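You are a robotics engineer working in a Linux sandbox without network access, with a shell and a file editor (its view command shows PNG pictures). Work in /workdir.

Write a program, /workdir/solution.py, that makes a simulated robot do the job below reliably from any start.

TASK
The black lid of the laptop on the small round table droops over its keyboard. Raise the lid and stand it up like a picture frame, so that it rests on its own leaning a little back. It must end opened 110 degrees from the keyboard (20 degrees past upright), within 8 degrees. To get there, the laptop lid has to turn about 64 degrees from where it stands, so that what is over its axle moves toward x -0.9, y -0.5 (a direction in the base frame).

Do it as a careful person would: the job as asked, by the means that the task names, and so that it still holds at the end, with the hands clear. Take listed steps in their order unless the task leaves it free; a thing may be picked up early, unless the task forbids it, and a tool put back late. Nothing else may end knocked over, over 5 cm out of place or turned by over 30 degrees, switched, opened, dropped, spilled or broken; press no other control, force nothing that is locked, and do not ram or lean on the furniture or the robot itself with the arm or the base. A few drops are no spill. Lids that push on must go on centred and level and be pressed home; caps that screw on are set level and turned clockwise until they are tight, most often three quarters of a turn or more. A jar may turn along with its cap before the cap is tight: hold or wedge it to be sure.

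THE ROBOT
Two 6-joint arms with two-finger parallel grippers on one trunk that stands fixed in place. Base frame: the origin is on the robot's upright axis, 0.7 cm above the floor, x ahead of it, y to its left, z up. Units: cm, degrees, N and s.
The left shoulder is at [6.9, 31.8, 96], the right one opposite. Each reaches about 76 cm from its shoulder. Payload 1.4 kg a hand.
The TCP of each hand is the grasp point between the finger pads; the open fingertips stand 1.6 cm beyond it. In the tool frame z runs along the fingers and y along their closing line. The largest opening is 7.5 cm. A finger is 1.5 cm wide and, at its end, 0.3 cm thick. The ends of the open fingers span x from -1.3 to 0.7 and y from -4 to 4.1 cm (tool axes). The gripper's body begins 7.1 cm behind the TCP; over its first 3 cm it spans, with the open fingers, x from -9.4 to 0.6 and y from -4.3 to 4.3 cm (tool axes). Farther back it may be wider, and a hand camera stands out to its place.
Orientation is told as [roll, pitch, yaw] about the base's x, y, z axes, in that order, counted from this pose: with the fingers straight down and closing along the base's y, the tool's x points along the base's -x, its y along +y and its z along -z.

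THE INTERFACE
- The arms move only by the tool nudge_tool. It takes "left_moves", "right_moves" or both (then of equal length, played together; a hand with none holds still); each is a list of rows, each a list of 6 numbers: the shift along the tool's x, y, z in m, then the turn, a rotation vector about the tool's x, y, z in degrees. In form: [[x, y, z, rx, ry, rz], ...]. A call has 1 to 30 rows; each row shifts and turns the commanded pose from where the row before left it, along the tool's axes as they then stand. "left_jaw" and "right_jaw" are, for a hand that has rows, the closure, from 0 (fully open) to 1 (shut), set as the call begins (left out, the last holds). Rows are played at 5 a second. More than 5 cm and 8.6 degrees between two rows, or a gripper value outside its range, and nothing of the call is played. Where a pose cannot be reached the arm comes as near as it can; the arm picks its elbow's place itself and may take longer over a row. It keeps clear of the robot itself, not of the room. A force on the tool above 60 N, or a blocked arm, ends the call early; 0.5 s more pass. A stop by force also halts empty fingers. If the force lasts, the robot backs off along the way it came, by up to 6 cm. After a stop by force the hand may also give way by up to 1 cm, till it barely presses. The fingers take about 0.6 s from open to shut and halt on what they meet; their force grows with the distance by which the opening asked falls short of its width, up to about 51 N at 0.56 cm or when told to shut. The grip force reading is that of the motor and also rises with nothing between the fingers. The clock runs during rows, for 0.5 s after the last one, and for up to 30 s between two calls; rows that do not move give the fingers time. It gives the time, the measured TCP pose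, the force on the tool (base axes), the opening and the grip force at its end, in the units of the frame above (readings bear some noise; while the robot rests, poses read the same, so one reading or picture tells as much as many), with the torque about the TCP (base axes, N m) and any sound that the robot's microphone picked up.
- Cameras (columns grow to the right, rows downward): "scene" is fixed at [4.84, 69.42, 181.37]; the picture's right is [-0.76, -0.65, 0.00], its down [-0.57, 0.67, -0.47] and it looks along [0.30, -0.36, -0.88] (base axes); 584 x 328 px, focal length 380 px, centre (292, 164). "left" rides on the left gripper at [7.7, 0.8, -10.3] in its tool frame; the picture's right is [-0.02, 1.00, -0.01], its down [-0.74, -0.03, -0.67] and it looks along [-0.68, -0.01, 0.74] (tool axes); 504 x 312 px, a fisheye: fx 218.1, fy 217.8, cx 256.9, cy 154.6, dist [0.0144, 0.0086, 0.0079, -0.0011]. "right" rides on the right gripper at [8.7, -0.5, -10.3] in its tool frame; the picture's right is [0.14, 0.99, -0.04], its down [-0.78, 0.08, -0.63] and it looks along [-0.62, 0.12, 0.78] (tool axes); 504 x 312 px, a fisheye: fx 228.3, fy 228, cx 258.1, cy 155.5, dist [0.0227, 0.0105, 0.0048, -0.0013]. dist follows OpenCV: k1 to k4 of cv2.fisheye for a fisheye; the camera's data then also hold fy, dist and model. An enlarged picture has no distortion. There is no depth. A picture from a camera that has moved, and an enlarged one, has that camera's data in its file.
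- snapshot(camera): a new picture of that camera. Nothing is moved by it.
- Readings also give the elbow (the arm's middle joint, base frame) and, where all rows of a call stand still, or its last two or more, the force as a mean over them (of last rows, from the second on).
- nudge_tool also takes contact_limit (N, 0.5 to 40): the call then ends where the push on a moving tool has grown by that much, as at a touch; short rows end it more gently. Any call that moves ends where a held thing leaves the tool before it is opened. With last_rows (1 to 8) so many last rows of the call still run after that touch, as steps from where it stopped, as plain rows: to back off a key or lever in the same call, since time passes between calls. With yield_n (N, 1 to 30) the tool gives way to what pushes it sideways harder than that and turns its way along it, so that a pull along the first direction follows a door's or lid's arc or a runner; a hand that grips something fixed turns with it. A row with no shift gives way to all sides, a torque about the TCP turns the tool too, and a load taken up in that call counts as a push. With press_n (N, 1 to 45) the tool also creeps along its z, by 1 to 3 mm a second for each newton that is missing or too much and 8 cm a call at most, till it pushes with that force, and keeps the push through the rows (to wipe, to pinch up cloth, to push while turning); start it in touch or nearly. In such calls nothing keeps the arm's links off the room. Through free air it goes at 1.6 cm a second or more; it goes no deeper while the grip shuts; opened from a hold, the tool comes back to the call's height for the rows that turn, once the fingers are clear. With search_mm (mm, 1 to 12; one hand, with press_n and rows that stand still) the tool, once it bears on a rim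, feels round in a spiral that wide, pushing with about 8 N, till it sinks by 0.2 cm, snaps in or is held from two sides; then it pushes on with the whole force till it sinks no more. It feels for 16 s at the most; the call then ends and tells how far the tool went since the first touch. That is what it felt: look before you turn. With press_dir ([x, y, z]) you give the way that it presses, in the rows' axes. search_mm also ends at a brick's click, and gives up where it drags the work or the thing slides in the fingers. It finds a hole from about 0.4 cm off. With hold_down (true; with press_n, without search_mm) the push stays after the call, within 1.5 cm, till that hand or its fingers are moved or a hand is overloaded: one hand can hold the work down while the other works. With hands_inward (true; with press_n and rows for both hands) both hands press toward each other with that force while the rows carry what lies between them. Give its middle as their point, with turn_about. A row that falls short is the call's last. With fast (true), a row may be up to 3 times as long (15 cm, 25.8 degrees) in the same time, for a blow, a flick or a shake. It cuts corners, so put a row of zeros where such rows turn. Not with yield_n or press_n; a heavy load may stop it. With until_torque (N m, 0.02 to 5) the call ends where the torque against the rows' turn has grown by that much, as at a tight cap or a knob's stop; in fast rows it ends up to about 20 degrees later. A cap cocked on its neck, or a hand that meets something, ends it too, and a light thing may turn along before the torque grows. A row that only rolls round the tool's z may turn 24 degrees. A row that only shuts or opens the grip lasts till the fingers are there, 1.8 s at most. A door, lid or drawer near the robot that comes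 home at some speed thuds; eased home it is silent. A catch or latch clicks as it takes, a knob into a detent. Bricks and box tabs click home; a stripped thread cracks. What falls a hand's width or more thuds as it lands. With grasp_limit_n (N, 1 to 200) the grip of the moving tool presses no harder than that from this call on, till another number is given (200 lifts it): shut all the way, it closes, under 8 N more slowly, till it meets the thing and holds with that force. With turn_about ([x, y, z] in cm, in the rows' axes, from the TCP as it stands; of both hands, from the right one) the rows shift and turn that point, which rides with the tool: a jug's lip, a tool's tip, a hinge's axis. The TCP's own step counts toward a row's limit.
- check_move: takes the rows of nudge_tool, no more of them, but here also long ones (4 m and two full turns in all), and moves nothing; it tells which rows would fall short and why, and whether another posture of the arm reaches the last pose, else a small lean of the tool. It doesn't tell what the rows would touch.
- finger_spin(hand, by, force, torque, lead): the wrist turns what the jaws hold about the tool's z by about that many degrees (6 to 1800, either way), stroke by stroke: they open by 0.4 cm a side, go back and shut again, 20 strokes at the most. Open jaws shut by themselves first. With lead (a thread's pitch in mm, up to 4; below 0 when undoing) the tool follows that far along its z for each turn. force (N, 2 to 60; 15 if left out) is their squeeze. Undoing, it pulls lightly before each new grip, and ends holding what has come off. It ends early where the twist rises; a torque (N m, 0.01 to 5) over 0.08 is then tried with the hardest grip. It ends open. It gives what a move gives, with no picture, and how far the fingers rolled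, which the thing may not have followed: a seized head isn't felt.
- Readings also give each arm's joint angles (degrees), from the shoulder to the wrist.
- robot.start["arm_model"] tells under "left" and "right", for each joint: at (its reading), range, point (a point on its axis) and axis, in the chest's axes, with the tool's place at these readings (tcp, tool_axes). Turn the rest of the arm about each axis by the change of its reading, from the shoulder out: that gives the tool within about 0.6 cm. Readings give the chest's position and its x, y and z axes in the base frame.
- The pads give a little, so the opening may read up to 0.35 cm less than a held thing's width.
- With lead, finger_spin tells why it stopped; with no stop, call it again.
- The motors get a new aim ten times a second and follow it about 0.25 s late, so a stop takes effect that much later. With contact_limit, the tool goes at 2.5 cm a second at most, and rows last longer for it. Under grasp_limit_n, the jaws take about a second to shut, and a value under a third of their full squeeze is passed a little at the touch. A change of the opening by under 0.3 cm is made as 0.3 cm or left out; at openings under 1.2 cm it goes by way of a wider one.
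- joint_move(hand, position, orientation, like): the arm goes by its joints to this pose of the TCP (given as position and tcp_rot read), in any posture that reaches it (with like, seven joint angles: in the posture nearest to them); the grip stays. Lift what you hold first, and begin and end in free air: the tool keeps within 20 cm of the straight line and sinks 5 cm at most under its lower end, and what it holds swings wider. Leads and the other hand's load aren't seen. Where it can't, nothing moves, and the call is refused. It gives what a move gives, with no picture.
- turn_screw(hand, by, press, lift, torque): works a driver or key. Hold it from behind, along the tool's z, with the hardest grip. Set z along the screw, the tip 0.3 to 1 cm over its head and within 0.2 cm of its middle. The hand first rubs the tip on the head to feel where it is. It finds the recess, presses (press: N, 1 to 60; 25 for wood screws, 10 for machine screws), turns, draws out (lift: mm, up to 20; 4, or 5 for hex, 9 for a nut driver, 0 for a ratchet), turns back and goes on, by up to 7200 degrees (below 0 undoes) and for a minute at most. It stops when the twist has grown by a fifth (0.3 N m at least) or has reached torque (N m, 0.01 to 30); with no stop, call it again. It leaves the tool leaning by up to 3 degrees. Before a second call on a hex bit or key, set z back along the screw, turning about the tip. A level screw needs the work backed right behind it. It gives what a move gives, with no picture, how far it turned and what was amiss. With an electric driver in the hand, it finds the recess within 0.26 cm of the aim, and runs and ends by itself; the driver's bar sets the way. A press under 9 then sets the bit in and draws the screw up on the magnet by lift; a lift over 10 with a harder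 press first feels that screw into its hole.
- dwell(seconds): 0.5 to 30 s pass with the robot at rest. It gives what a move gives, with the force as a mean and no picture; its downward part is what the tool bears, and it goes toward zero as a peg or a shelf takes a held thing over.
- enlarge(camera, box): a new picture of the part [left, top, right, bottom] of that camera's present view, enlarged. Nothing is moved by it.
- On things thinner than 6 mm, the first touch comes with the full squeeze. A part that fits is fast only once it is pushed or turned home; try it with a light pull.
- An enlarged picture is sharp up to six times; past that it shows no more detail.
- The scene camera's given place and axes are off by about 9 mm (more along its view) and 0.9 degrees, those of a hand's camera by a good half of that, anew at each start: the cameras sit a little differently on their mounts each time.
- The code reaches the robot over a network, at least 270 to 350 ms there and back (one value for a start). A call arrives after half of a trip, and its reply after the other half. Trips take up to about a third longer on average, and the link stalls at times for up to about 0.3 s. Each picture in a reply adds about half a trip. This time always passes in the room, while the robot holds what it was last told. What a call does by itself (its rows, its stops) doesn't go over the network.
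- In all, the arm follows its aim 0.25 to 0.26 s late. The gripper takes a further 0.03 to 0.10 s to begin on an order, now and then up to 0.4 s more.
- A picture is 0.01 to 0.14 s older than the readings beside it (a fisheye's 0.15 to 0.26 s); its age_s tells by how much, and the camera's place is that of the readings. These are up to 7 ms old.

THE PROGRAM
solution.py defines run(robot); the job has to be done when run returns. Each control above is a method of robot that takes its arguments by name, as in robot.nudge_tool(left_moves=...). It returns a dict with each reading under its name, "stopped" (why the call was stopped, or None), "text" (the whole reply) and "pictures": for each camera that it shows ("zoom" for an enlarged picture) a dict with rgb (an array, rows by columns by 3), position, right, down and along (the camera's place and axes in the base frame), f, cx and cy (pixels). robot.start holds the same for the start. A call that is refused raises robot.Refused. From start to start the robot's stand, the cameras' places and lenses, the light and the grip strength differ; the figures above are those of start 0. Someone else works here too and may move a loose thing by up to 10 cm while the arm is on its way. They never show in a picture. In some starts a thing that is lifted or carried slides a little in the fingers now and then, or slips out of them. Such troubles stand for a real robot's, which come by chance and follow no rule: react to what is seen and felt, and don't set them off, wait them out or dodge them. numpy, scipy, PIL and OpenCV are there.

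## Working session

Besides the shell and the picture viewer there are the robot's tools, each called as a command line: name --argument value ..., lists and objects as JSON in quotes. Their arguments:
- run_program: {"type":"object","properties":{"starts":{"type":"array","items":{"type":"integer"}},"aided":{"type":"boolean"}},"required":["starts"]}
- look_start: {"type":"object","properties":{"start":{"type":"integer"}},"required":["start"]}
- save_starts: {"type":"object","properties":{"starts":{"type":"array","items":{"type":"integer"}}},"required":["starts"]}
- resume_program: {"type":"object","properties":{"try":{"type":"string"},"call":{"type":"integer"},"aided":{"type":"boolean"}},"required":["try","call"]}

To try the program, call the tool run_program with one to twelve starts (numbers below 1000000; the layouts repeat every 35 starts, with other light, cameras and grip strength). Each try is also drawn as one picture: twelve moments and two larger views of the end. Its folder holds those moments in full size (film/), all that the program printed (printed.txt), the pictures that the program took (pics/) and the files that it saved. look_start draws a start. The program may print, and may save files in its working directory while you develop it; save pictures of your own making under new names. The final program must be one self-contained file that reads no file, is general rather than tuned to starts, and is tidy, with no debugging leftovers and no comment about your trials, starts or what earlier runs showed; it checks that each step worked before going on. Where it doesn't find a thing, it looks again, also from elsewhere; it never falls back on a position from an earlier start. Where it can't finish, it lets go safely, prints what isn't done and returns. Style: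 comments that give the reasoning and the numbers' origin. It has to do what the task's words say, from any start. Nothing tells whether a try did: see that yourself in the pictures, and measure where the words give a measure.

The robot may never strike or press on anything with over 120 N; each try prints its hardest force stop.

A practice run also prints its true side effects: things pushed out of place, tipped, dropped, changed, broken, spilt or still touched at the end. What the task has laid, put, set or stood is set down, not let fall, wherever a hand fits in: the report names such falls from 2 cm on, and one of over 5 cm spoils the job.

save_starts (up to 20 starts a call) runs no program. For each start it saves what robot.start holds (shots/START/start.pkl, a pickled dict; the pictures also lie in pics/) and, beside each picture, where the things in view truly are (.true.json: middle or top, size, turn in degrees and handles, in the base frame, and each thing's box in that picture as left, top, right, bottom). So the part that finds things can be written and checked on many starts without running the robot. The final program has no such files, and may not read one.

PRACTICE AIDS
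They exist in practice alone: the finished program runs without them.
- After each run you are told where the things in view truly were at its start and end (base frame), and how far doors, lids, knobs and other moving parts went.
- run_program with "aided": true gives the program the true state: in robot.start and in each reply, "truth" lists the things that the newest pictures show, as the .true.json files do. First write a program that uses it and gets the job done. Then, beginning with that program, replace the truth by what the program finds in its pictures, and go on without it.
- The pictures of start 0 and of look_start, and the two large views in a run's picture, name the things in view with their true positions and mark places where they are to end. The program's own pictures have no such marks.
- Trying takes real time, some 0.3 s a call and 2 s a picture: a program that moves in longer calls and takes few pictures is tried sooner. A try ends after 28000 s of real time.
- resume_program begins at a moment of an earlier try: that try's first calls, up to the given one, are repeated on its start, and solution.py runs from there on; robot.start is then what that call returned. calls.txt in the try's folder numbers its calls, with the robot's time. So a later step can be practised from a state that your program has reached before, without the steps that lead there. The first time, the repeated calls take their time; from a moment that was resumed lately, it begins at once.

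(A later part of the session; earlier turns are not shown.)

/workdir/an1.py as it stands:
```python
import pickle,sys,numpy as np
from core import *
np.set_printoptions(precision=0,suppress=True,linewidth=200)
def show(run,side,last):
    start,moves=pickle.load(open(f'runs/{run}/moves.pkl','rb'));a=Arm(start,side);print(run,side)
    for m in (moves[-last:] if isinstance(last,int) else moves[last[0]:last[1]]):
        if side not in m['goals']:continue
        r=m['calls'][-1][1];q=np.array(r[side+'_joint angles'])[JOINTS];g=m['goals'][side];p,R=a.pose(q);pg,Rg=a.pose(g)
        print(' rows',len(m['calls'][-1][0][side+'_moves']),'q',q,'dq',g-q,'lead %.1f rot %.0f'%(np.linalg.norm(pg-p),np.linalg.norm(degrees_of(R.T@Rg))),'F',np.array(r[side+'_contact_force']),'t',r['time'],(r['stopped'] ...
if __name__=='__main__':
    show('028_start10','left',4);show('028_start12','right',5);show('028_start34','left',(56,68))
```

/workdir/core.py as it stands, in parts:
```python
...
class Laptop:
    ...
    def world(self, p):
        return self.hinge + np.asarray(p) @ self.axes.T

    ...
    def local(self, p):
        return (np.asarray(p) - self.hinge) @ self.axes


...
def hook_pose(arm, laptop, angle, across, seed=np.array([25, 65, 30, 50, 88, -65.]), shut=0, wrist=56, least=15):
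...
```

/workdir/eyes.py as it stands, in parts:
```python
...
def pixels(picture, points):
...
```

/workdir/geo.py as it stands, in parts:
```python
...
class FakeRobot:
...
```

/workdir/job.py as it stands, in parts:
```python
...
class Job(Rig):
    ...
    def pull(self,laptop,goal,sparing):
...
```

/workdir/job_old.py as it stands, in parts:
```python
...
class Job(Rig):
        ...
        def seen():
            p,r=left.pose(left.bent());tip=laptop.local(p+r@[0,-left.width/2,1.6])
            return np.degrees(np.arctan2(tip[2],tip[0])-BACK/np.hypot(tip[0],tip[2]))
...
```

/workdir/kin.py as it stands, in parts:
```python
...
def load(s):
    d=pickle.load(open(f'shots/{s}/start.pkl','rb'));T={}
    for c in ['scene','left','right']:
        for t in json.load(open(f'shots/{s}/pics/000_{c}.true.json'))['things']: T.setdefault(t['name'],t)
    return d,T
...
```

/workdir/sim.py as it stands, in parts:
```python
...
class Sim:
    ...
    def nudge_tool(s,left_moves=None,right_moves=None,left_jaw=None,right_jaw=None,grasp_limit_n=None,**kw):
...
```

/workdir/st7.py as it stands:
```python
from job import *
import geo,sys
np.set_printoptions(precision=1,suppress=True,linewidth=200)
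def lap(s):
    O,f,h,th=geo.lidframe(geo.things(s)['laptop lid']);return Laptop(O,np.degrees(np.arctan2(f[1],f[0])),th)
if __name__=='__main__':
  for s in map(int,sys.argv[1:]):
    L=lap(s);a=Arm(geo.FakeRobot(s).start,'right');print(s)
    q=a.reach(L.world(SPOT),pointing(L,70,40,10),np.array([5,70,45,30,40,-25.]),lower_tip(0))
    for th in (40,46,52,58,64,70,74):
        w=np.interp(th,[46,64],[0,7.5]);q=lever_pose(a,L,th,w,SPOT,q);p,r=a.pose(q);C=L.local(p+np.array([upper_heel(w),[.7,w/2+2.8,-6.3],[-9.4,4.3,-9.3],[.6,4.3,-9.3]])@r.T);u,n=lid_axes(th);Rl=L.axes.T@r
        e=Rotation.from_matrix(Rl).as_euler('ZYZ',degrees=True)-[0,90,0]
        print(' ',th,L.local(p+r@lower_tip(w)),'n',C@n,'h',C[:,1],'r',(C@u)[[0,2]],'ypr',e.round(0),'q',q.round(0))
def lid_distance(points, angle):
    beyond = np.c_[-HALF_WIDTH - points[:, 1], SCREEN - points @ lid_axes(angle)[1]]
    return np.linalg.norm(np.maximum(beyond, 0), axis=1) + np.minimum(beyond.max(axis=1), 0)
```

View /workdir/pics/v.png

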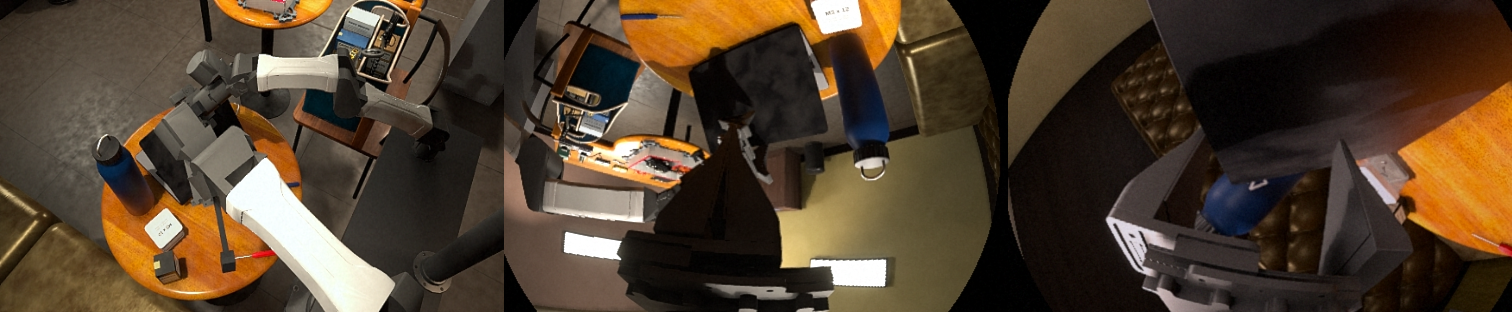

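```bash
cd /workdir; python - <<'E'
from an1 import *
start,moves=pickle.load(open('runs/034_start34/moves.pkl','rb'))
i=[k for k,m in enumerate(moves) if 24<=m['line']<=35]
show('034_start34','right',(i[4],i[-1]))
for m in moves[i[-3]:i[-1]]: print(m['calls'][-1][1]['right_wrist_torque'])
E
```

```text
034_start34 right
 rows 2 q [ 26.  71.  24.  34.  77. -61.] dq [ 1.  2.  1.  9. -1.  2.] lead 6.8 rot 12 F [9. 5. 3.] t 94.7  []
 rows 3 q [ 27.  70.  25.  36.  77. -60.] dq [ 1.  2.  1. 13. -2.  3.] lead 8.7 rot 17 F [10.  1.  2.] t 96.2  []
 rows 3 q [ 28.  68.  27.  38.  78. -59.] dq [ 2.  4.  0. 15. -3.  3.] lead 10.7 rot 21 F [-2. -6.  3.] t 97.8  []
 rows 5 q [ 28.  68.  26.  39.  79. -59.] dq [ 3.  5.  3. 20. -5.  4.] lead 15.4 rot 29 F [ 0. -5.  6.] t 99.9  []
 rows 3 q [ 28.  69.  26.  39.  79. -59.] dq [ 3.  7.  4. 24. -5.  5.] lead 18.8 rot 36 F [ 3. -5.  9.] t 101.3  []
 rows 1 q [ 28.  70.  25.  39.  79. -59.] dq [ 3.  6.  5. 24. -5.  5.] lead 19.0 rot 37 F [ 2. -5.  9.] t 102.4  []
 rows 1 q [ 28.  70.  25.  38.  79. -59.] dq [ 2.  6.  5. 24. -5.  5.] lead 19.0 rot 37 F [ 4. -3. 10.] t 103.5  []
 rows 1 q [ 28.  69.  26.  36.  79. -59.] dq [ 2.  7.  3. 26. -5.  5.] lead 18.9 rot 37 F [10. -1.  9.] t 104.5  []
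 rows 1 q [ 28.  69.  27.  36.  79. -59.] dq [ 2.  6.  3. 25. -4.  5.] lead 18.5 rot 36 F [10. -0.  9.] t 105.6  []
 rows 1 q [ 28.  70.  25.  37.  79. -59.] dq [ 2.  5.  5. 23. -4.  5.] lead 18.0 rot 35 F [ 4. -3.  8.] t 106.6  []
[-0.07, 0.07, 0.17]
[-0.06, -0.12, 0.04]
```

```bash
cd /workdir; cat > st22.py <<'E'
from st7 import *
for s,th in ((34,54),(33,50),(11,50),(18,50),(8,54)):
    L=lap(s);st=geo.FakeRobot(s).start;l,r=Arm(st,'left'),Arm(st,'right');print(s,th)
    for d,dh,y in ((0,0,0),(0,0,-10),(2,0,0),(2,-1,-10),(4,-1,-10),(4,0,0)):
        M=Laptop([0,0,0],L.yaw+y,th);M.hinge=L.world([11.5-d,dh,0])-M.axes@[11.5,0,0]
        print('  ',d,dh,y,'L',[round(hook_pose(l,M,th,a,wrist=62)[1]) for a in (-8,-4,0,2,5)],'R',[round(hook_pose(r,M,th,a,wrist=62)[1]) for a in (0,-4,-8)],'corner',L.local(M.world([0,14.8,0]))[:2])
E
python st22.py
```

```text
34 54
   0 0 0 L [87, 83, 80, 79, 77] R [75, 71, 68] corner [ 0.  14.8]
   0 0 -10 L [84, 82, 81, 81, 80] R [69, 66, 61] corner [ 2.7 16.6]
   2 0 0 L [80, 77, 76, 75, 73] R [71, 67, 64] corner [-2.  14.8]
   2 -1 -10 L [80, 78, 77, 76, 76] R [63, 62, 53] corner [ 0.7 15.6]
   4 -1 -10 L [76, 74, 72, 72, 71] R [64, 51, 50] corner [-1.3 15.6]
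   4 0 0 L [76, 74, 71, 70, 69] R [68, 63, 58] corner [-4.  14.8]
33 50
   0 0 0 L [99, 94, 90, 89, 87] R [76, 75, 72] corner [-0.  14.8]
   0 0 -10 L [96, 93, 92, 91, 90] R [73, 68, 64] corner [ 2.7 16.6]
   2 0 0 L [91, 87, 84, 83, 82] R [74, 71, 68] corner [-2.  14.8]
   2 -1 -10 L [91, 88, 87, 86, 85] R [66, 63, 57] corner [ 0.7 15.6]
   4 -1 -10 L [85, 83, 81, 81, 80] R [61, 62, 53] corner [-1.3 15.6]
   4 0 0 L [85, 82, 79, 78, 77] R [70, 68, 64] corner [-4.  14.8]
11 50
   0 0 0 L [94, 91, 88, 87, 85] R [69, 66, 63] corner [ 0.  14.8]
   0 0 -10 L [92, 90, 89, 88, 88] R [61, 51, 53] corner [ 2.7 16.6]
   2 0 0 L [88, 85, 82, 81, 80] R [67, 62, 58] corner [-2.  14.8]
   2 -1 -10 L [87, 85, 84, 83, 83] R [57, 48, 48] corner [ 0.7 15.6]
   4 -1 -10 L [82, 80, 79, 79, 78] R [51, 46, 46] corner [-1.3 15.6]
   4 0 0 L [82, 79, 77, 76, 75] R [61, 57, 55] corner [-4.  14.8]
18 50
   0 0 0 L [94, 89, 85, 84, 82] R [69, 66, 63] corner [ 0.  14.8]
   0 0 -10 L [92, 89, 87, 87, 86] R [62, 57, 56] corner [ 2.7 16.6]
   2 0 0 L [87, 83, 80, 79, 77] R [65, 63, 60] corner [-2.  14.8]
   2 -1 -10 L [88, 85, 83, 82, 81] R [58, 53, 52] corner [ 0.7 15.6]
   4 -1 -10 L [82, 80, 78, 77, 77] R [50, 50, 50] corner [-1.3 15.6]
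   4 0 0 L [81, 78, 76, 75, 73] R [61, 58, 57] corner [-4.  14.8]
8 54
   0 0 0 L [111, 100, 94, 92, 89] R [62, 58, 56] corner [-0.  14.8]
   0 0 -10 L [103, 98, 95, 94, 93] R [53, 51, 50] corner [ 2.7 16.6]
   2 0 0 L [97, 91, 86, 85, 83] R [58, 55, 54] corner [-2.  14.8]
   2 -1 -10 L [95, 92, 89, 88, 87] R [49, 48, 48] corner [ 0.7 15.6]
   4 -1 -10 L [88, 85, 83, 83, 82] R [46, 46, 45] corner [-1.3 15.6]
   4 0 0 L [89, 84, 81, 79, 78] R [53, 52, 51] corner [-4.  14.8]
```

```bash
cd /workdir; for s in 10 12 16; do echo $s; grep '^pull c' runs/034_start$s/log.txt | awk '{printf "s%s/T%s/e%s/z%s ",$7,$9,$17,$21}'; echo; grep -E '^(pulling|between|end)' runs/034_start$s/log.txt | cut -c1-42 | tr '\n' ';'; echo; done
```

```text
10
s51/T0/e57/z-6 s51/T6/e57/z-7 s51/T10/e57/z-7 s51/T15/e57/z-6 s52/T20/e58/z-5 s51/T22/e61/z-6 s49/T23/e63/z-5 s47/T24/e63/z-5 s46/T29/e63/z-5 s46/T34/e64/z-5 s45/T37/e65/z-6 s44/T41/e67/z-6 s42/T43/e71/z-6 s38/T42/e75/z-6 s34/T41/e78/z-6 s31/T41/e81/z-5 s28/T41/e84/z-6 s25/T41/e88/z-6 s22/T41/e91/z-7 s19/T40/e95/z-6 s16/T40/e98/z-7 s14/T40/e101/z-6 s14/T40/e105/z-7 s14/T39/e110/z-6 s14/T0/e106/z-6 s15/T3/e107/z-6 s15/T8/e107/z-5 s15/T13/e107/z-5 s15/T18/e107/z-6 s15/T22/e108/z-6 s15/T26/e110/z-6 s15/T28/e111/z-6 
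between th 58.9 d(-0.1 0.7) yaw -1.1;between th 58.6 d(-6.4 1.1) yaw -1.1;between th 57.4 d(-11.6 2.4) yaw -2.8;pulling th 57.5 d(-11.9 2.6) yaw -2.3;pulling th 62.1 d(-12.7 2.8) yaw -0.6;pulling th 80.9 d(-13.3 2.8) yaw 0.6;between th 105.1 d(-13.4 2.8) yaw 1.2;pulling th 105.2 d(-13.4 2.8) yaw 1.2;between th 109.3 d(-13.9 2.9) yaw 2.9;end th 109.3 d(-13.9 2.9) yaw 2.9;between th 109.3 d(-1.4 -1.1) yaw -1.7;end  w0.0 0.0 F [ 3. -1.  4.] [3. 0. 1.];
12
s51/T0/e63/z-6 s51/T5/e63/z-7 s51/T9/e63/z-7 s51/T14/e64/z-5 s50/T19/e64/z-3 s51/T24/e64/z-3 s53/T25/e65/z-3 s53/T27/e66/z-3 s53/T28/e66/z-3 s53/T33/e66/z-3 s53/T38/e67/z-3 s52/T42/e67/z-3 s52/T47/e67/z-3 s52/T52/e68/z-3 s50/T55/e73/z-3 s45/T53/e75/z-3 s42/T55/e78/z-3 s39/T55/e81/z-3 s36/T55/e84/z-3 s34/T56/e85/z-3 s32/T58/e89/z-3 s30/T58/e92/z-3 s27/T58/e95/z-5 s24/T58/e99/z-3 s22/T57/e106/z-3 s17/T52/e110/z-5 
between th 62.2 d(-0.1 -0.0) yaw 0.6;between th 62.0 d(-4.8 -1.4) yaw 6.9;between th 61.7 d(-10.4 -2.4) yaw 7.5;between th 62.6 d(-10.4 -2.4) yaw 7.5;pulling th 62.5 d(-10.4 -2.4) yaw 7.5;pulling th 64.5 d(-10.4 -2.4) yaw 7.5;pulling th 76.5 d(-10.4 -2.4) yaw 7.5;pulling th 103.4 d(-10.4 -2.4) yaw 7.5;between th 107.4 d(-10.4 -2.4) yaw 7.5;end th 107.4 d(-10.4 -2.4) yaw 7.5;between th 107.4 d(-1.7 -0.7) yaw -5.3;end  w0.0 0.0 F [ 8. -1.  5.] [ 4. -1.  2.;
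16
s51/T0/e61/z-6 s51/T6/e61/z-6 s51/T10/e61/z-6 s51/T16/e62/z-5 s52/T20/e62/z-4 s53/T22/e63/z-4 s52/T23/e65/z-4 s51/T25/e65/z-4 s51/T29/e66/z-4 s50/T34/e66/z-4 s50/T38/e66/z-4 s49/T43/e67/z-4 s49/T47/e69/z-4 s47/T49/e73/z-4 s42/T47/e76/z-4 s39/T48/e78/z-4 s37/T50/e81/z-4 s34/T50/e86/z-4 s29/T47/e91/z-4 s24/T45/e95/z-4 s21/T44/e100/z-5 s17/T40/e104/z-6 s14/T39/e108/z-5 s14/T38/e111/z-6 
between th 61.2 d(-0.1 0.2) yaw 0.6;between th 60.9 d(-5.6 -0.5) yaw 1.7;between th 60.7 d(-10.3 -1.0) yaw 3.5;between th 62.2 d(-10.4 -0.9) yaw 3.5;pulling th 62.1 d(-10.4 -1.0) yaw 3.5;pulling th 65.0 d(-11.3 -0.9) yaw 5.8;pulling th 80.9 d(-11.4 -1.1) yaw 6.3;between th 108.7 d(-11.7 -1.1) yaw 7.5;end th 108.7 d(-11.7 -1.1) yaw 7.5;between th 108.9 d(-2.1 -0.1) yaw 1.1;end  w0.0 0.0 F [ 4. -1.  4.] [ 4. -2.  0.;
```

```bash
mkdir -p /workdir/src; cd /workdir/src; cat > 1_head.py <<'E'
"""Stand the drooping lid of a laptop up at 110 degrees.

The laptop lies loose with the back of its lid toward the robot, and its hinge may take several times
the 1 N m that the weight of its base can answer. So it is opened as a person would open it: a right
fingertip holds the palm rest down while the left hand draws the lid's top edge back. Two things help
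where the left hand cannot get its fingers well behind that edge. The right hand first wedges the lid
up from beneath. If that is not enough, the laptop is drawn nearer, and put back once it is open.

Units are cm, degrees, N and N m. Places on the laptop are given in its own frame: from the middle of
the hinge, x toward the front edge of its base, y along the hinge to the robot's left, and z up.
"""
from collections import namedtuple

import cv2
import numpy as np
from scipy.optimize import least_squares
from scipy.spatial.transform import Rotation

LOG = lambda *a, **k: None
GOAL, TOLERANCE = 110., 8.
UP = np.array([0., 0., 1.])

# The laptop's build, as measured in close pictures. The screen and the back of the lid lie a little
# off the plane through the hinge's axis. Boxes are given by two corners, the lid's in its own axes.
LID_LENGTH, HALF_WIDTH, SCREEN, BACK, BASE_DEPTH, BASE_HEIGHT = 22.3, 14.8, .13, .83, 22.9, 1.5
LID = np.array([[0, -HALF_WIDTH, SCREEN], [LID_LENGTH, HALF_WIDTH, BACK]])
BASE = np.array([[.1, -HALF_WIDTH, -BASE_HEIGHT], [BASE_DEPTH, HALF_WIDTH, 0]])
DECK = np.array([[.1, -HALF_WIDTH, -.001], [BASE_DEPTH, HALF_WIDTH, 0]])
KEYS = np.array([[2, -13.55, 0], [13.55, 13.55, .001]])
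CENTRE = np.array([BASE_DEPTH / 2, 0, 0])
# Where the right fingertip bears: on the palm rest, between the keys and the cable at the front edge.
SEAT = np.array([14.5, -11, 0])


class Halted(Exception):
    """A step cannot go on. The hands draw back, and the job goes on from what is then seen."""


class GivenUp(Exception):
    """The job cannot be finished."""


def turn(axis, degrees):
    """The rotation matrix about a unit axis."""
    x, y, z = axis
    cross, angle = np.array([[0, -z, y], [z, 0, -x], [-y, x, 0]]), np.radians(degrees)
    return np.eye(3) + np.sin(angle) * cross + (1 - np.cos(angle)) * cross @ cross


def degrees_of(rotation):
    return Rotation.from_matrix(rotation).as_rotvec(degrees=True)


def unit(vectors):
    return vectors / np.linalg.norm(vectors, axis=-1, keepdims=True)


def bearing(point):
    return np.degrees(np.arctan2(point[1], point[0]))


def lid_axes(angle):
    """The lid's axes in the laptop's frame, as rows: up the lid, along the hinge, out of its back."""
    return turn([0, 1, 0], angle)


class Laptop:
    """Where the hinge is, which way the laptop faces, and how far its lid is open."""

    def __init__(self, hinge, yaw, angle):
        self.hinge, self.yaw, self.angle = np.array(hinge, float), yaw, angle
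        self.axes = turn(UP, yaw)

    @classmethod
    def of(cls, numbers):
        return cls(numbers[:3], *numbers[3:5])

    def numbers(self):
        return np.r_[self.hinge, self.yaw, self.angle]

    def world(self, points):
        return self.hinge + np.asarray(points) @ self.axes.T

    def local(self, points):
        return (np.asarray(points) - self.hinge) @ self.axes

    def middle(self):
        """Halfway between the centres of base and lid: the point for a camera to look at."""
        return self.world((CENTRE + LID_LENGTH / 2 * lid_axes(self.angle)[0]) / 2)

    def opened(self, angle):
        return Laptop(self.hinge, self.yaw, angle)

    def shifted(self, shift):
        return Laptop(self.world(shift), self.yaw, self.angle)
E
cat > 2_see.py <<'E'
# ------------------------------------------------------------------------------------------- seeing

# A usual table height serves to aim the first look only; the fit of the outline finds the true one.
TABLE_RADIUS, USUAL_TABLE_HEIGHT = 31., 74.
SIZE = 520  # pixels a side of a straightened picture
CHANCE = .3  # the share of a wrongly placed outline that clutter may happen to support

# How far a camera may truly be from its data: turn, shift, and the bloom of light parts in pixels.
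# The scene camera's figures are the stated ones per axis; a hand's include the play of its arm.
SCENE_DOUBT, HAND_DOUBT = np.repeat([[.5, .6, .3], [2.5, .7, .3]], [3, 3, 1], axis=1)

Fit = namedtuple('Fit', 'score laptop slips shares')


def colours(picture, points):
    """The picture's colours at a 2-D array of points of the room; NaN where it does not show them."""
    axes = np.array([picture[name] for name in ('right', 'down', 'along')])
    x, y, z = np.moveaxis((points - picture['position']) @ axes.T, -1, 0)
    scale = 1 / np.maximum(z, 1e-3)
    if picture.get('model') == 'fisheye':
        aside = np.arctan2(np.hypot(x, y), z)
        scale = aside * np.polyval([*picture['dist'][::-1], 1], aside ** 2) / (np.hypot(x, y) + 1e-9)
    columns = picture['cx'] - .5 + picture['f'] * scale * x
    rows = picture['cy'] - .5 + picture.get('fy', picture['f']) * scale * y
    return cv2.remap(np.float32(picture['rgb']), np.float32(columns), np.float32(rows), cv2.INTER_LINEAR,
                     borderValue=(np.nan,) * 3)


def find_table(pictures):
    """The middle of the round table within reach: the circle most often orange inside and not outside."""
    x, y = np.mgrid[20:90:2, -70:70:2].reshape(2, -1, 1)
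    around = np.radians(np.arange(0, 360, 6))

    def orange(picture, radius):
        ring = np.broadcast_arrays(x + radius * np.cos(around), y + radius * np.sin(around), USUAL_TABLE_HEIGHT)
        red, _, blue = np.moveaxis(colours(picture, np.stack(ring, -1)), -1, 0)
        return np.maximum((red - blue) / (red + blue + 60), .15)  # up to .15 is grey under a warm light

    steps = [orange(picture, TABLE_RADIUS - 3) - orange(picture, TABLE_RADIUS + 3) for picture in pictures]
    best = np.nansum(np.clip((np.array(steps) - .1) / .15, 0, 1), axis=(0, 2)).argmax()
    return np.r_[x[best], y[best], USUAL_TABLE_HEIGHT]


def box_edges(box):
    """Points 1 cm apart on a box's long edges, short of its rounded corners, and the edges' directions."""
    points, tangents = [], []
    for axis in np.flatnonzero(box[1] - box[0] > 3):
        for corner in ((0, 0), (0, 1), (1, 0), (1, 1)):
            for place in np.arange(box[0, axis] + 1.3, box[1, axis] - 1.2):
                points.append(np.insert(np.delete(box, axis, 1)[corner, (0, 1)], axis, place))
                tangents.append(np.eye(3)[axis])
    return np.array([points, tangents])


LID_EDGES, BASE_EDGES = box_edges(LID), np.hstack([box_edges(BASE), box_edges(KEYS)[:, ::2]])


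def edges(angle):
    return np.hstack([LID_EDGES @ lid_axes(angle), BASE_EDGES])


def outline(angle, eye):
    """The edge points that part black from light as seen from the eye, and the way to the light side.

    The lid, the keys and the sides of the base are black; the deck and the table are light.
    """
    def covered(box, spots, axes=np.eye(3)):
        depths = (box[:, None] - axes @ eye) / ((spots - eye) @ axes.T + 1e-9)
        return depths.min(axis=0).max(axis=1) <= depths.max(axis=0).min(axis=1)

    def black(spots):
        base = covered(BASE, spots) & ~covered(DECK, spots)
        return base | covered(KEYS, spots) | covered(LID, spots, lid_axes(angle))

    points, tangents = edges(angle)
    sides = unit(np.cross(tangents, points - eye))
    a, b, c, d = (black(points + step * sides) for step in (-.5, -.02, .02, .5))
    shown = np.flatnonzero((a == b) & (b != c) & (c == d))  # strips under 0.5 cm are lost in the blur
    return shown, points[shown], (sides * np.where(a, 1, -1)[:, None])[shown]


class View:
    """A picture, straightened about the laptop, in which its outline is sought.

    A slip is the error of the camera's data, in the order of the doubts above. A hand's camera turns
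    about the TCP, whose place is known better than its direction.
    """

    def __init__(self, picture, target, pivot, slip, doubt):
        self.position, self.pivot, self.slip, self.doubt = np.array(picture['position']), pivot, slip, doubt
        along = target - self.position
        right = np.cross(along, UP)
        self.axes = unit(np.array([right, np.cross(along, right), along]))
        self.focal = max(225, 4 * np.linalg.norm(along))  # the cameras resolve about 4 pixels a cm
        y, x = (np.mgrid[:SIZE, :SIZE] - SIZE / 2) / self.focal
        rgb = colours(picture, self.position + np.dstack([x, y, 1 - (x * x + y * y) / 4]) @ self.axes)
        self.rgb = rgb  # LOG(
        self.red, _, blue = np.moveaxis(cv2.GaussianBlur(rgb, (0, 0), .8), -1, 0)
        # Orange counts as light, so that the table stands out from the lid even in its shadow.
        self.light = np.log(np.minimum(self.red + np.maximum(0, self.red - blue - 15), 400) + 20)
        down, right = np.nan_to_num(np.gradient(self.light))
        slope = np.hypot(down, right) + 1e-6
        maps = [np.clip(((right * np.cos(way) + down * np.sin(way)) / slope - .8) / .15, 0, 1)
                * np.clip((slope - .02) / .1, 0, 1) for way in np.arange(16) * np.pi / 8]
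        # For each of 16 directions: is there an edge facing that way within two or three pixels?
        self.maps = np.array([cv2.blur(cv2.dilate(cv2.blur(m, (3, 3)), np.ones((3, 3))), (3, 3)) for m in maps])

    def project(self, points, slip):
        turned = (points - self.pivot - slip[3:6]) @ Rotation.from_rotvec(slip[:3], degrees=True).as_matrix()
        rays = unit((turned + self.pivot - self.position) @ self.axes.T)
        return SIZE / 2 + 2 * self.focal * rays[..., :2] / (1 + rays[..., 2:])

    def draw(self, laptop, slip):
        shown, points, sides = outline(laptop.angle, laptop.local(self.position))
        spots, beside = (self.project(laptop.world(p), slip) for p in (points, points + .1 * sides))
        return shown, spots, unit(beside - spots)

    def scores(self, spots, normals):
        facing = np.round(np.arctan2(normals[:, 1], normals[:, 0]) * 8 / np.pi).astype(int) % 16
        spots = np.clip(spots + .5, 0, SIZE - 1).astype(int)
        return (self.maps[facing, spots[..., 1], spots[..., 0]] - CHANCE).sum(axis=1)

    def guesses(self, near, swing, angles):
        """The three best, distinct placings within 15 cm of the one given and within swing of its yaw."""
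        shifts = np.mgrid[-15:15.1:1.2, -15:15.1:1.2, :1].reshape(3, -1).T
        found, best = [], []
        for yaw in near.yaw + np.arange(-swing, swing + 1, 4):
            for angle in angles:
                laptop = Laptop(near.hinge, yaw, angle)
                shown, _, normals = (values[::2] for values in self.draw(laptop, self.slip))
                spots = self.project(laptop.world(edges(angle)[0, shown]) + shifts[:, None], self.slip)
                scores = self.scores(spots, normals)
                found.append([scores.max(), *(near.hinge + shifts[scores.argmax()]), yaw, angle])
        for guess in np.array(sorted(found, reverse=True))[:, 1:]:
            if len(best) < 3 and all(np.any(np.abs(guess - other) > [4, 4, 4, 9, 13]) for other in best):
                best.append(guess)
        return [Laptop.of(guess) for guess in best]

    def match(self, laptop, slip, reach, roam):
        """The picture's edge within reach (pixels) of each outline point, with a weight for its contrast."""
        shown, spots, normals = self.draw(laptop, slip)
        if roam:  # the camera's turn moves the outline as a whole
            most = self.focal * np.radians(3 * self.doubt[0]) + 6
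            shifts = np.mgrid[-most:most:2, -most:most:2].reshape(2, -1).T
            spots += shifts[self.scores(spots + shifts[:, None], normals).argmax()]
        steps = np.arange(-reach - 1.5, reach + 1.6, .25)
        lines = np.float32(spots[:, None] + steps[:, None] * normals[:, None])
        profiles = (cv2.remap(image, lines, None, cv2.INTER_CUBIC) for image in (self.light, self.red))
        light, red = (np.nan_to_num(profile[:, 8:] - profile[:, :-8]) for profile in profiles)
        # The logarithm picks the right edge but draws it to the dark side, so the last rounds go by red.
        at = (light * np.exp(-.5 * (steps[4:-4] / reach) ** 2) if reach > 3 else red).argmax(axis=1)
        offsets, contrast = steps[4 + at], light[np.arange(len(at)), at]
        weights = np.clip((contrast - .06) / .2, 0, 1) * (np.abs(offsets) < reach)
        return shown, spots + offsets[:, None] * normals, normals, weights

    def misses(self, laptop, slip, match):
        shown, found, normals, _ = match
        spots = self.project(laptop.world(edges(laptop.angle)[0, shown]), slip)
        return np.sum((spots - found) * normals, axis=1) - slip[6]


def settle(views, guess, height, height_doubt):
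    """Fit the laptop and the cameras' slips to the edges in all the views, in ever narrower rounds."""
    state = np.concatenate([guess.numbers()] + [view.slip for view in views])
    expected = np.r_[state[:2], height, state[3:]]
    doubt = np.concatenate([[10, 10, height_doubt, 20, 20]] + [view.doubt for view in views])

    def misses(x):
        return [view.misses(Laptop.of(x), slip, match)
                for view, slip, match in zip(views, x[5:].reshape(-1, 7), matches)]

    def errors(x):
        return np.concatenate([(x - expected) / doubt] + [match[3] * off / (1 + (4 * off / reach) ** 2) ** .3
                                                          for match, off in zip(matches, misses(x))])

    for reach in (8, 6, 4, 2.5, 2):
        matches = [view.match(Laptop.of(state), slip, reach, roam=reach == 8)
                   for view, slip in zip(views, state[5:].reshape(-1, 7))]
        state = least_squares(errors, state, method='lm', ftol=1e-3).x
    support = [match[3] * np.exp(-off ** 2) for match, off in zip(matches, misses(state))]
    return Fit((np.concatenate(support) - CHANCE).sum(), Laptop.of(state), state[5:].reshape(-1, 7),
               [points.mean() for points in support])


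def locate(views, near, swing, angles, height_doubt):
    """Each view proposes placings; the one that all the views together support best wins."""
    height = near.hinge[2]
    guesses = [settle([view], guess, height, min(1, height_doubt)).laptop
               for view in views for guess in view.guesses(near, swing, angles)]
    return max((settle(views, guess, height, height_doubt) for guess in [near] + guesses), key=lambda fit: fit.score)
E
cat > 3_arm.py <<'E'
# --------------------------------------------------------------------------------------------- arms

JOINTS = [0, 1, 3, 4, 5, 6]  # the third of the seven readings never moves
# The joints give like springs, so a hand pushes by being aimed beyond what it touches. These rates
# (N m a radian) come from the force readings set against how far the joints then lag.
STIFFNESS = np.array([80., 80., 80., 10., 10., 10.])
FLEX = .075  # the links bend by this share of the lag on top of it, unseen by the motors
MAX_STRAIN = 37.5  # lag in cm plus half the lag in degrees; from about 40 an arm counts as blocked
OPEN = 7.5
FULL_GRIP = 200  # lifts the limit on the grip


class Arm:
    """An arm's kinematics and give. Its postures are arrays of the six joint angles."""

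    def __init__(self, start, side):
        self.side, self.mirror = side, -1 if side == 'left' else 1
        model = start['arm_model'][side]
        chest, axes = np.array(start['chest position']), np.array(start['chest axes'])
        self.at = np.array(model['at'])[JOINTS]
        self.points = np.array(model['point'])[JOINTS] @ axes + chest
        self.axes = unit(np.array(model['axis'])[JOINTS] @ axes)
        self.tcp = np.array(model['tcp']) @ axes + chest
        self.tool = Rotation.from_matrix((np.array(model['tool_axes']) @ axes).T).as_matrix()
        # Margins leave the joints room to push, and keep the elbow from stretching or folding fully.
        low, high = np.array(model['range'])[JOINTS].T
        self.low, self.high = low + [8, 8, 22, 8, 8, 8], high - [8, 8, 27, 18, 8, 3]
        self.aim = self.at.copy()
        self.read(start)

    def read(self, reply):
        self.joints = np.array(reply[self.side + '_joint angles'])[JOINTS]
        self.width = reply[self.side + '_width']
        self.force = np.array(reply[self.side + '_contact_force'])
        self.torque = np.array(reply[self.side + '_wrist_torque'])

    def chain(self, q):
        """The TCP, the tool's axes as columns, and a point and the axis of each joint."""
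        rot, shift, points, axes = np.eye(3), np.zeros(3), [], []
        for point, axis, angle in zip(self.points, self.axes, q - self.at):
            points.append(rot @ point + shift)
            axes.append(rot @ axis)
            step = turn(axis, angle)
            shift, rot = shift + rot @ (point - step @ point), rot @ step
        return rot @ self.tcp + shift, rot @ self.tool, np.array(points), np.array(axes)

    def pose(self, q):
        return self.chain(q)[:2]

    def place(self, q, on_tool=(0, 0, 0)):
        p, r = self.pose(q)
        return p + np.asarray(on_tool) @ r.T

    def bent(self):
        """The posture that the arm truly has under its load."""
        return self.joints - FLEX * (self.aim - self.joints)

    def balls(self, q, opening):
        """Centres and radii of balls that cover the fingers, the gripper, its camera and the forearm."""
        points = self.chain(q)[2]
        finger = np.array([[0, 0, 1, .8], [-1.5, 0, -2.5, 2], [-1.5, 1.4, -7, 2.5], [-7.5, 1.4, -7, 2.5]])
        finger[:, 1] += opening / 2
        hand = np.vstack([finger, finger * [1, -1, 1, 1],
                          [[-4.5, 0, -12, 3.5], [-4.5, 0, -17, 3.5], [4, 0, -12, 1], [9, 0, -11.8, 2.5]]])
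        links = np.vstack([np.linspace(points[2], points[3], 5), (points[3] + points[4]) / 2])
        return np.vstack([self.place(q, hand[:, :3]), links]), np.r_[hand[:, 3], [4] * len(links)]

    def solve(self, errors, seed, hold=.01):
        """The posture near the seed that makes the errors least."""
        seed = np.asarray(seed, float)
        return least_squares(lambda q: np.r_[errors(q), hold * (q - seed)], np.clip(seed, self.low + .1, self.high - .1),
                             bounds=(self.low, self.high), xtol=1e-4, ftol=1e-4).x

    def reach(self, point, rot, seed, on_tool=(0, 0, 0), cm_per_degree=.1):
        def errors(q):
            p, r = self.pose(q)
            return np.r_[p + r @ on_tool - point, cm_per_degree * degrees_of(rot.T @ r)]
        return self.solve(errors, seed, .001)

    def shifted(self, q, shift):
        p, r = self.pose(q)
        return self.reach(p + shift, r, q)

    def lead(self, q, point, force, moment=(0, 0, 0)):
        """How far beyond a posture the joints must be aimed to put this load on that point."""
        _, _, points, axes = self.chain(q)
        torques = np.sum(axes * (np.cross((point - points) / 100, force) + moment), axis=1)
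        return np.degrees(torques / STIFFNESS) * (1 + FLEX)

    def strain(self, aim):
        (p0, r0), (p1, r1) = self.pose(self.joints), self.pose(aim)
        return np.linalg.norm(p1 - p0) + np.linalg.norm(degrees_of(r0.T @ r1)) / 2

    def share(self, q, lead):
        """The share of a lead that the arm can give without counting as blocked."""
        return next((share for share in np.linspace(1, 0, 41) if self.strain(q + share * lead) <= MAX_STRAIN), 0.)

    def pushing(self, q, on_tool, force):
        lead = self.lead(q, self.place(q, on_tool), force)
        return q + self.share(q, lead) * lead

    def went_slack(self):
        """Has the robot dropped a far aim? The shoulder then bears much less than its lag would give."""
        lag = (self.aim - self.joints)[1]
        borne = -self.lead(self.joints, self.place(self.joints), self.force, self.torque)[1]
        return self.strain(self.aim) > 25 and lag > 7 and borne < .3 * lag


class Rig:
    """Both arms, moved together by their joints."""

    def __init__(self, robot):
        self.robot = robot
        self.left, self.right = Arm(robot.start, 'left'), Arm(robot.start, 'right')

    def move(self, goals, jaws=None, step=3., wait=0, **options):
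        """Aim each arm at its goal, in rows of at most step cm and 2.2 times as many degrees."""
        count = 1
        while True:
            paths = {arm: [arm.pose(q) for q in np.linspace(arm.aim, goal, count + 1)] for arm, goal in goals.items()}
            rows = {arm: np.array([[*(r0.T @ (p1 - p0) / 100), *degrees_of(r0.T @ r1)]
                                   for (p0, r0), (p1, r1) in zip(path, path[1:])] + [[0] * 6] * wait)
                    for arm, path in paths.items()}
            longest = (np.linalg.norm(np.vstack(list(rows.values())).reshape(-1, 2, 3), axis=2) * [100, 1 / 2.2]).max()
            if longest <= step:
                break
            count = max(count + 1, int(count * longest / step))
        for arm, opening in (jaws or {}).items():
            options[arm.side + '_jaw'] = float(np.clip(1 - opening / OPEN, 0, 1))
        for first in range(0, count + wait, 30):
            moves = {arm.side + '_moves': rows[arm][first:first + 30].tolist() for arm in goals}
            reply = self.robot.nudge_tool(**moves, **options)
            if reply['stopped']:
                break
        for arm in (self.left, self.right):
            arm.read(reply)
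            arm.aim = goals.get(arm, arm.aim)
        if reply['stopped'] or any(arm.went_slack() for arm in goals):
            for arm in goals:  # a stop puts the aim where the hand is
                arm.aim = arm.joints + np.clip(FLEX * (arm.aim - arm.joints), -2, 2)
            raise Halted(reply['stopped'] or 'the arms went slack')


# ----------------------------------------------------------------------------------- hand postures

# From the laptop's middle, along and across the robot's line to it. From so high up most of the lid
# stands against the table, and the two cameras see it from behind and from the side.
EYES = dict(left=[-21, 18, 46], right=[-16, -32, 39])
CAMERA = np.array([9, 0, -11.8])  # the middle of a hand camera's housing, in tool axes
FINGERTIP = np.array([0, 0, 1.6])
# The right hand as a wedge under the lid: stage, opening, yaw, pitch, roll. It goes in lying flat,
# low enough for a lid at 45 degrees. With its tip kept on the seat it then rolls upright and opens,
# so that the top corner of the gripper, its heel, rises.
WEDGE = np.array([[0, 0, 74, 26, 68], [2, 0, 76, 36, 32], [3, 0, 82, 39, 13],
                  [4, 4, 85, 39, 12], [5, OPEN, 86, 39, 11], [6, OPEN, 88, 42, 2]])
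MAX_SKEW = 77  # any flatter, and the far finger lands on the lid's back instead of behind its edge


def pointing(laptop, yaw, pitch, roll):
    """Tool axes with the fingers turned left of the laptop's x by yaw, and down by pitch."""
    return Rotation.from_euler('ZYZ', [laptop.yaw + yaw, 90 + pitch, roll], degrees=True).as_matrix()


def view_pose(arm, target, aside=(0, 0, 0)):
    """Show the target in the part of the hand's picture that lies beside the shut fingers."""
    eye = target + turn(UP, bearing(target)) @ np.add(EYES[arm.side], aside)

    def errors(q):
        p, r = arm.pose(q)
        camera = p + r @ CAMERA
        return np.r_[.3 * (camera - eye), 40 * (unit((target - camera) @ r) - [-.4, .49 * arm.mirror, .775])]
    return arm.solve(errors, [20, 10, 70, 50, 90, -60])


def lower_tip(opening):
    return np.array([.7, -opening / 2 - .25, 1.6])


def heel(opening):
    return np.array([-9.4, max(4.3, opening / 2 + 2.8), -7])


def wedge_pose(arm, laptop, stage, spot, seed=(5, 70, 45, 20, 45, 25)):
    """The posture and opening for a stage of the wedge, with the camera kept above the table."""
    opening, yaw, pitch, roll = (np.interp(stage, WEDGE[:, 0], column) for column in WEDGE.T[1:])
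    wanted, tip = pointing(laptop, yaw, pitch, roll), lower_tip(opening)

    def errors(q):
        p, r = arm.pose(q)
        return np.r_[2 * (p + r @ tip - laptop.world(spot)), 30 * (r[2, 1] - wanted[2, 1]),
                     [5, 5, 10] * (r[:, 2] - wanted[:, 2]), 3 * max(0, 2.4 - (r @ (CAMERA - tip))[2])]
    return arm.solve(errors, seed, .002), opening


def backstop_pose(arm, laptop, behind, height):
    """Shut fingers pointing at the rear edge of the base, steeper where the arm would be cramped."""
    return arm.reach(laptop.world([-behind, -10, height]), pointing(laptop, -20, 30, 90),
                     [35, 60, 90, -30, 97, -85], FINGERTIP, cm_per_degree=.02)


def pad_normal(arm, rot):
    """From the far finger, which goes behind the lid, toward the near one."""
    return rot[:, 1] * arm.mirror


def skew_of(arm, rot, laptop):
    """The angle between the pads and the lid. A far or low lid can only be taken askew."""
    along, _, normal = lid_axes(laptop.angle) @ (pad_normal(arm, rot) @ laptop.axes)
    return np.degrees(np.arctan2(-along, normal))


def bite(arm, skew, shut=0):
    """Where the lid's edge lies on the far pad: 3.5 cm in, or as deep as the near finger allows.

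    At shut 0 the jaws are wide open; at 1 the near fingertip touches the lid's back.
    """
    skew, thickness = np.radians(np.clip(skew, 5, MAX_SKEW - 1)), BACK - SCREEN
    depth = min(3.5, OPEN / np.tan(skew) - thickness / np.sin(skew))
    opening = OPEN + shut * (depth * np.tan(skew) + thickness / np.cos(skew) - OPEN)
    return FINGERTIP + [-.3, -arm.mirror * opening / 2, -depth]


def hook_pose(arm, laptop, across, seed=(25, 65, 30, 50, 88, -65), shut=0, wrist=62, least=15):
    """The posture astride the lid's top edge with the skew nearest to least, and that skew.

    The wrist is bent no further than given, since it must be aimed further still to pull.
    """
    edge = [LID_LENGTH, across, SCREEN] @ lid_axes(laptop.angle)

    def errors(q):
        p, r = arm.pose(q)
        skew = skew_of(arm, r, laptop)
        return np.r_[[10, 2, 10] * (laptop.local(p + r @ bite(arm, skew, shut)) - edge),
                     [30, 3] * (laptop.axes[:, 1] @ r[:, 1:]), .05 * (skew - least), .5 * max(0, q[3] - wrist)]
    q = arm.solve(errors, seed)
    return q, skew_of(arm, arm.pose(q)[1], laptop)
E
```

```text
(no output)
```

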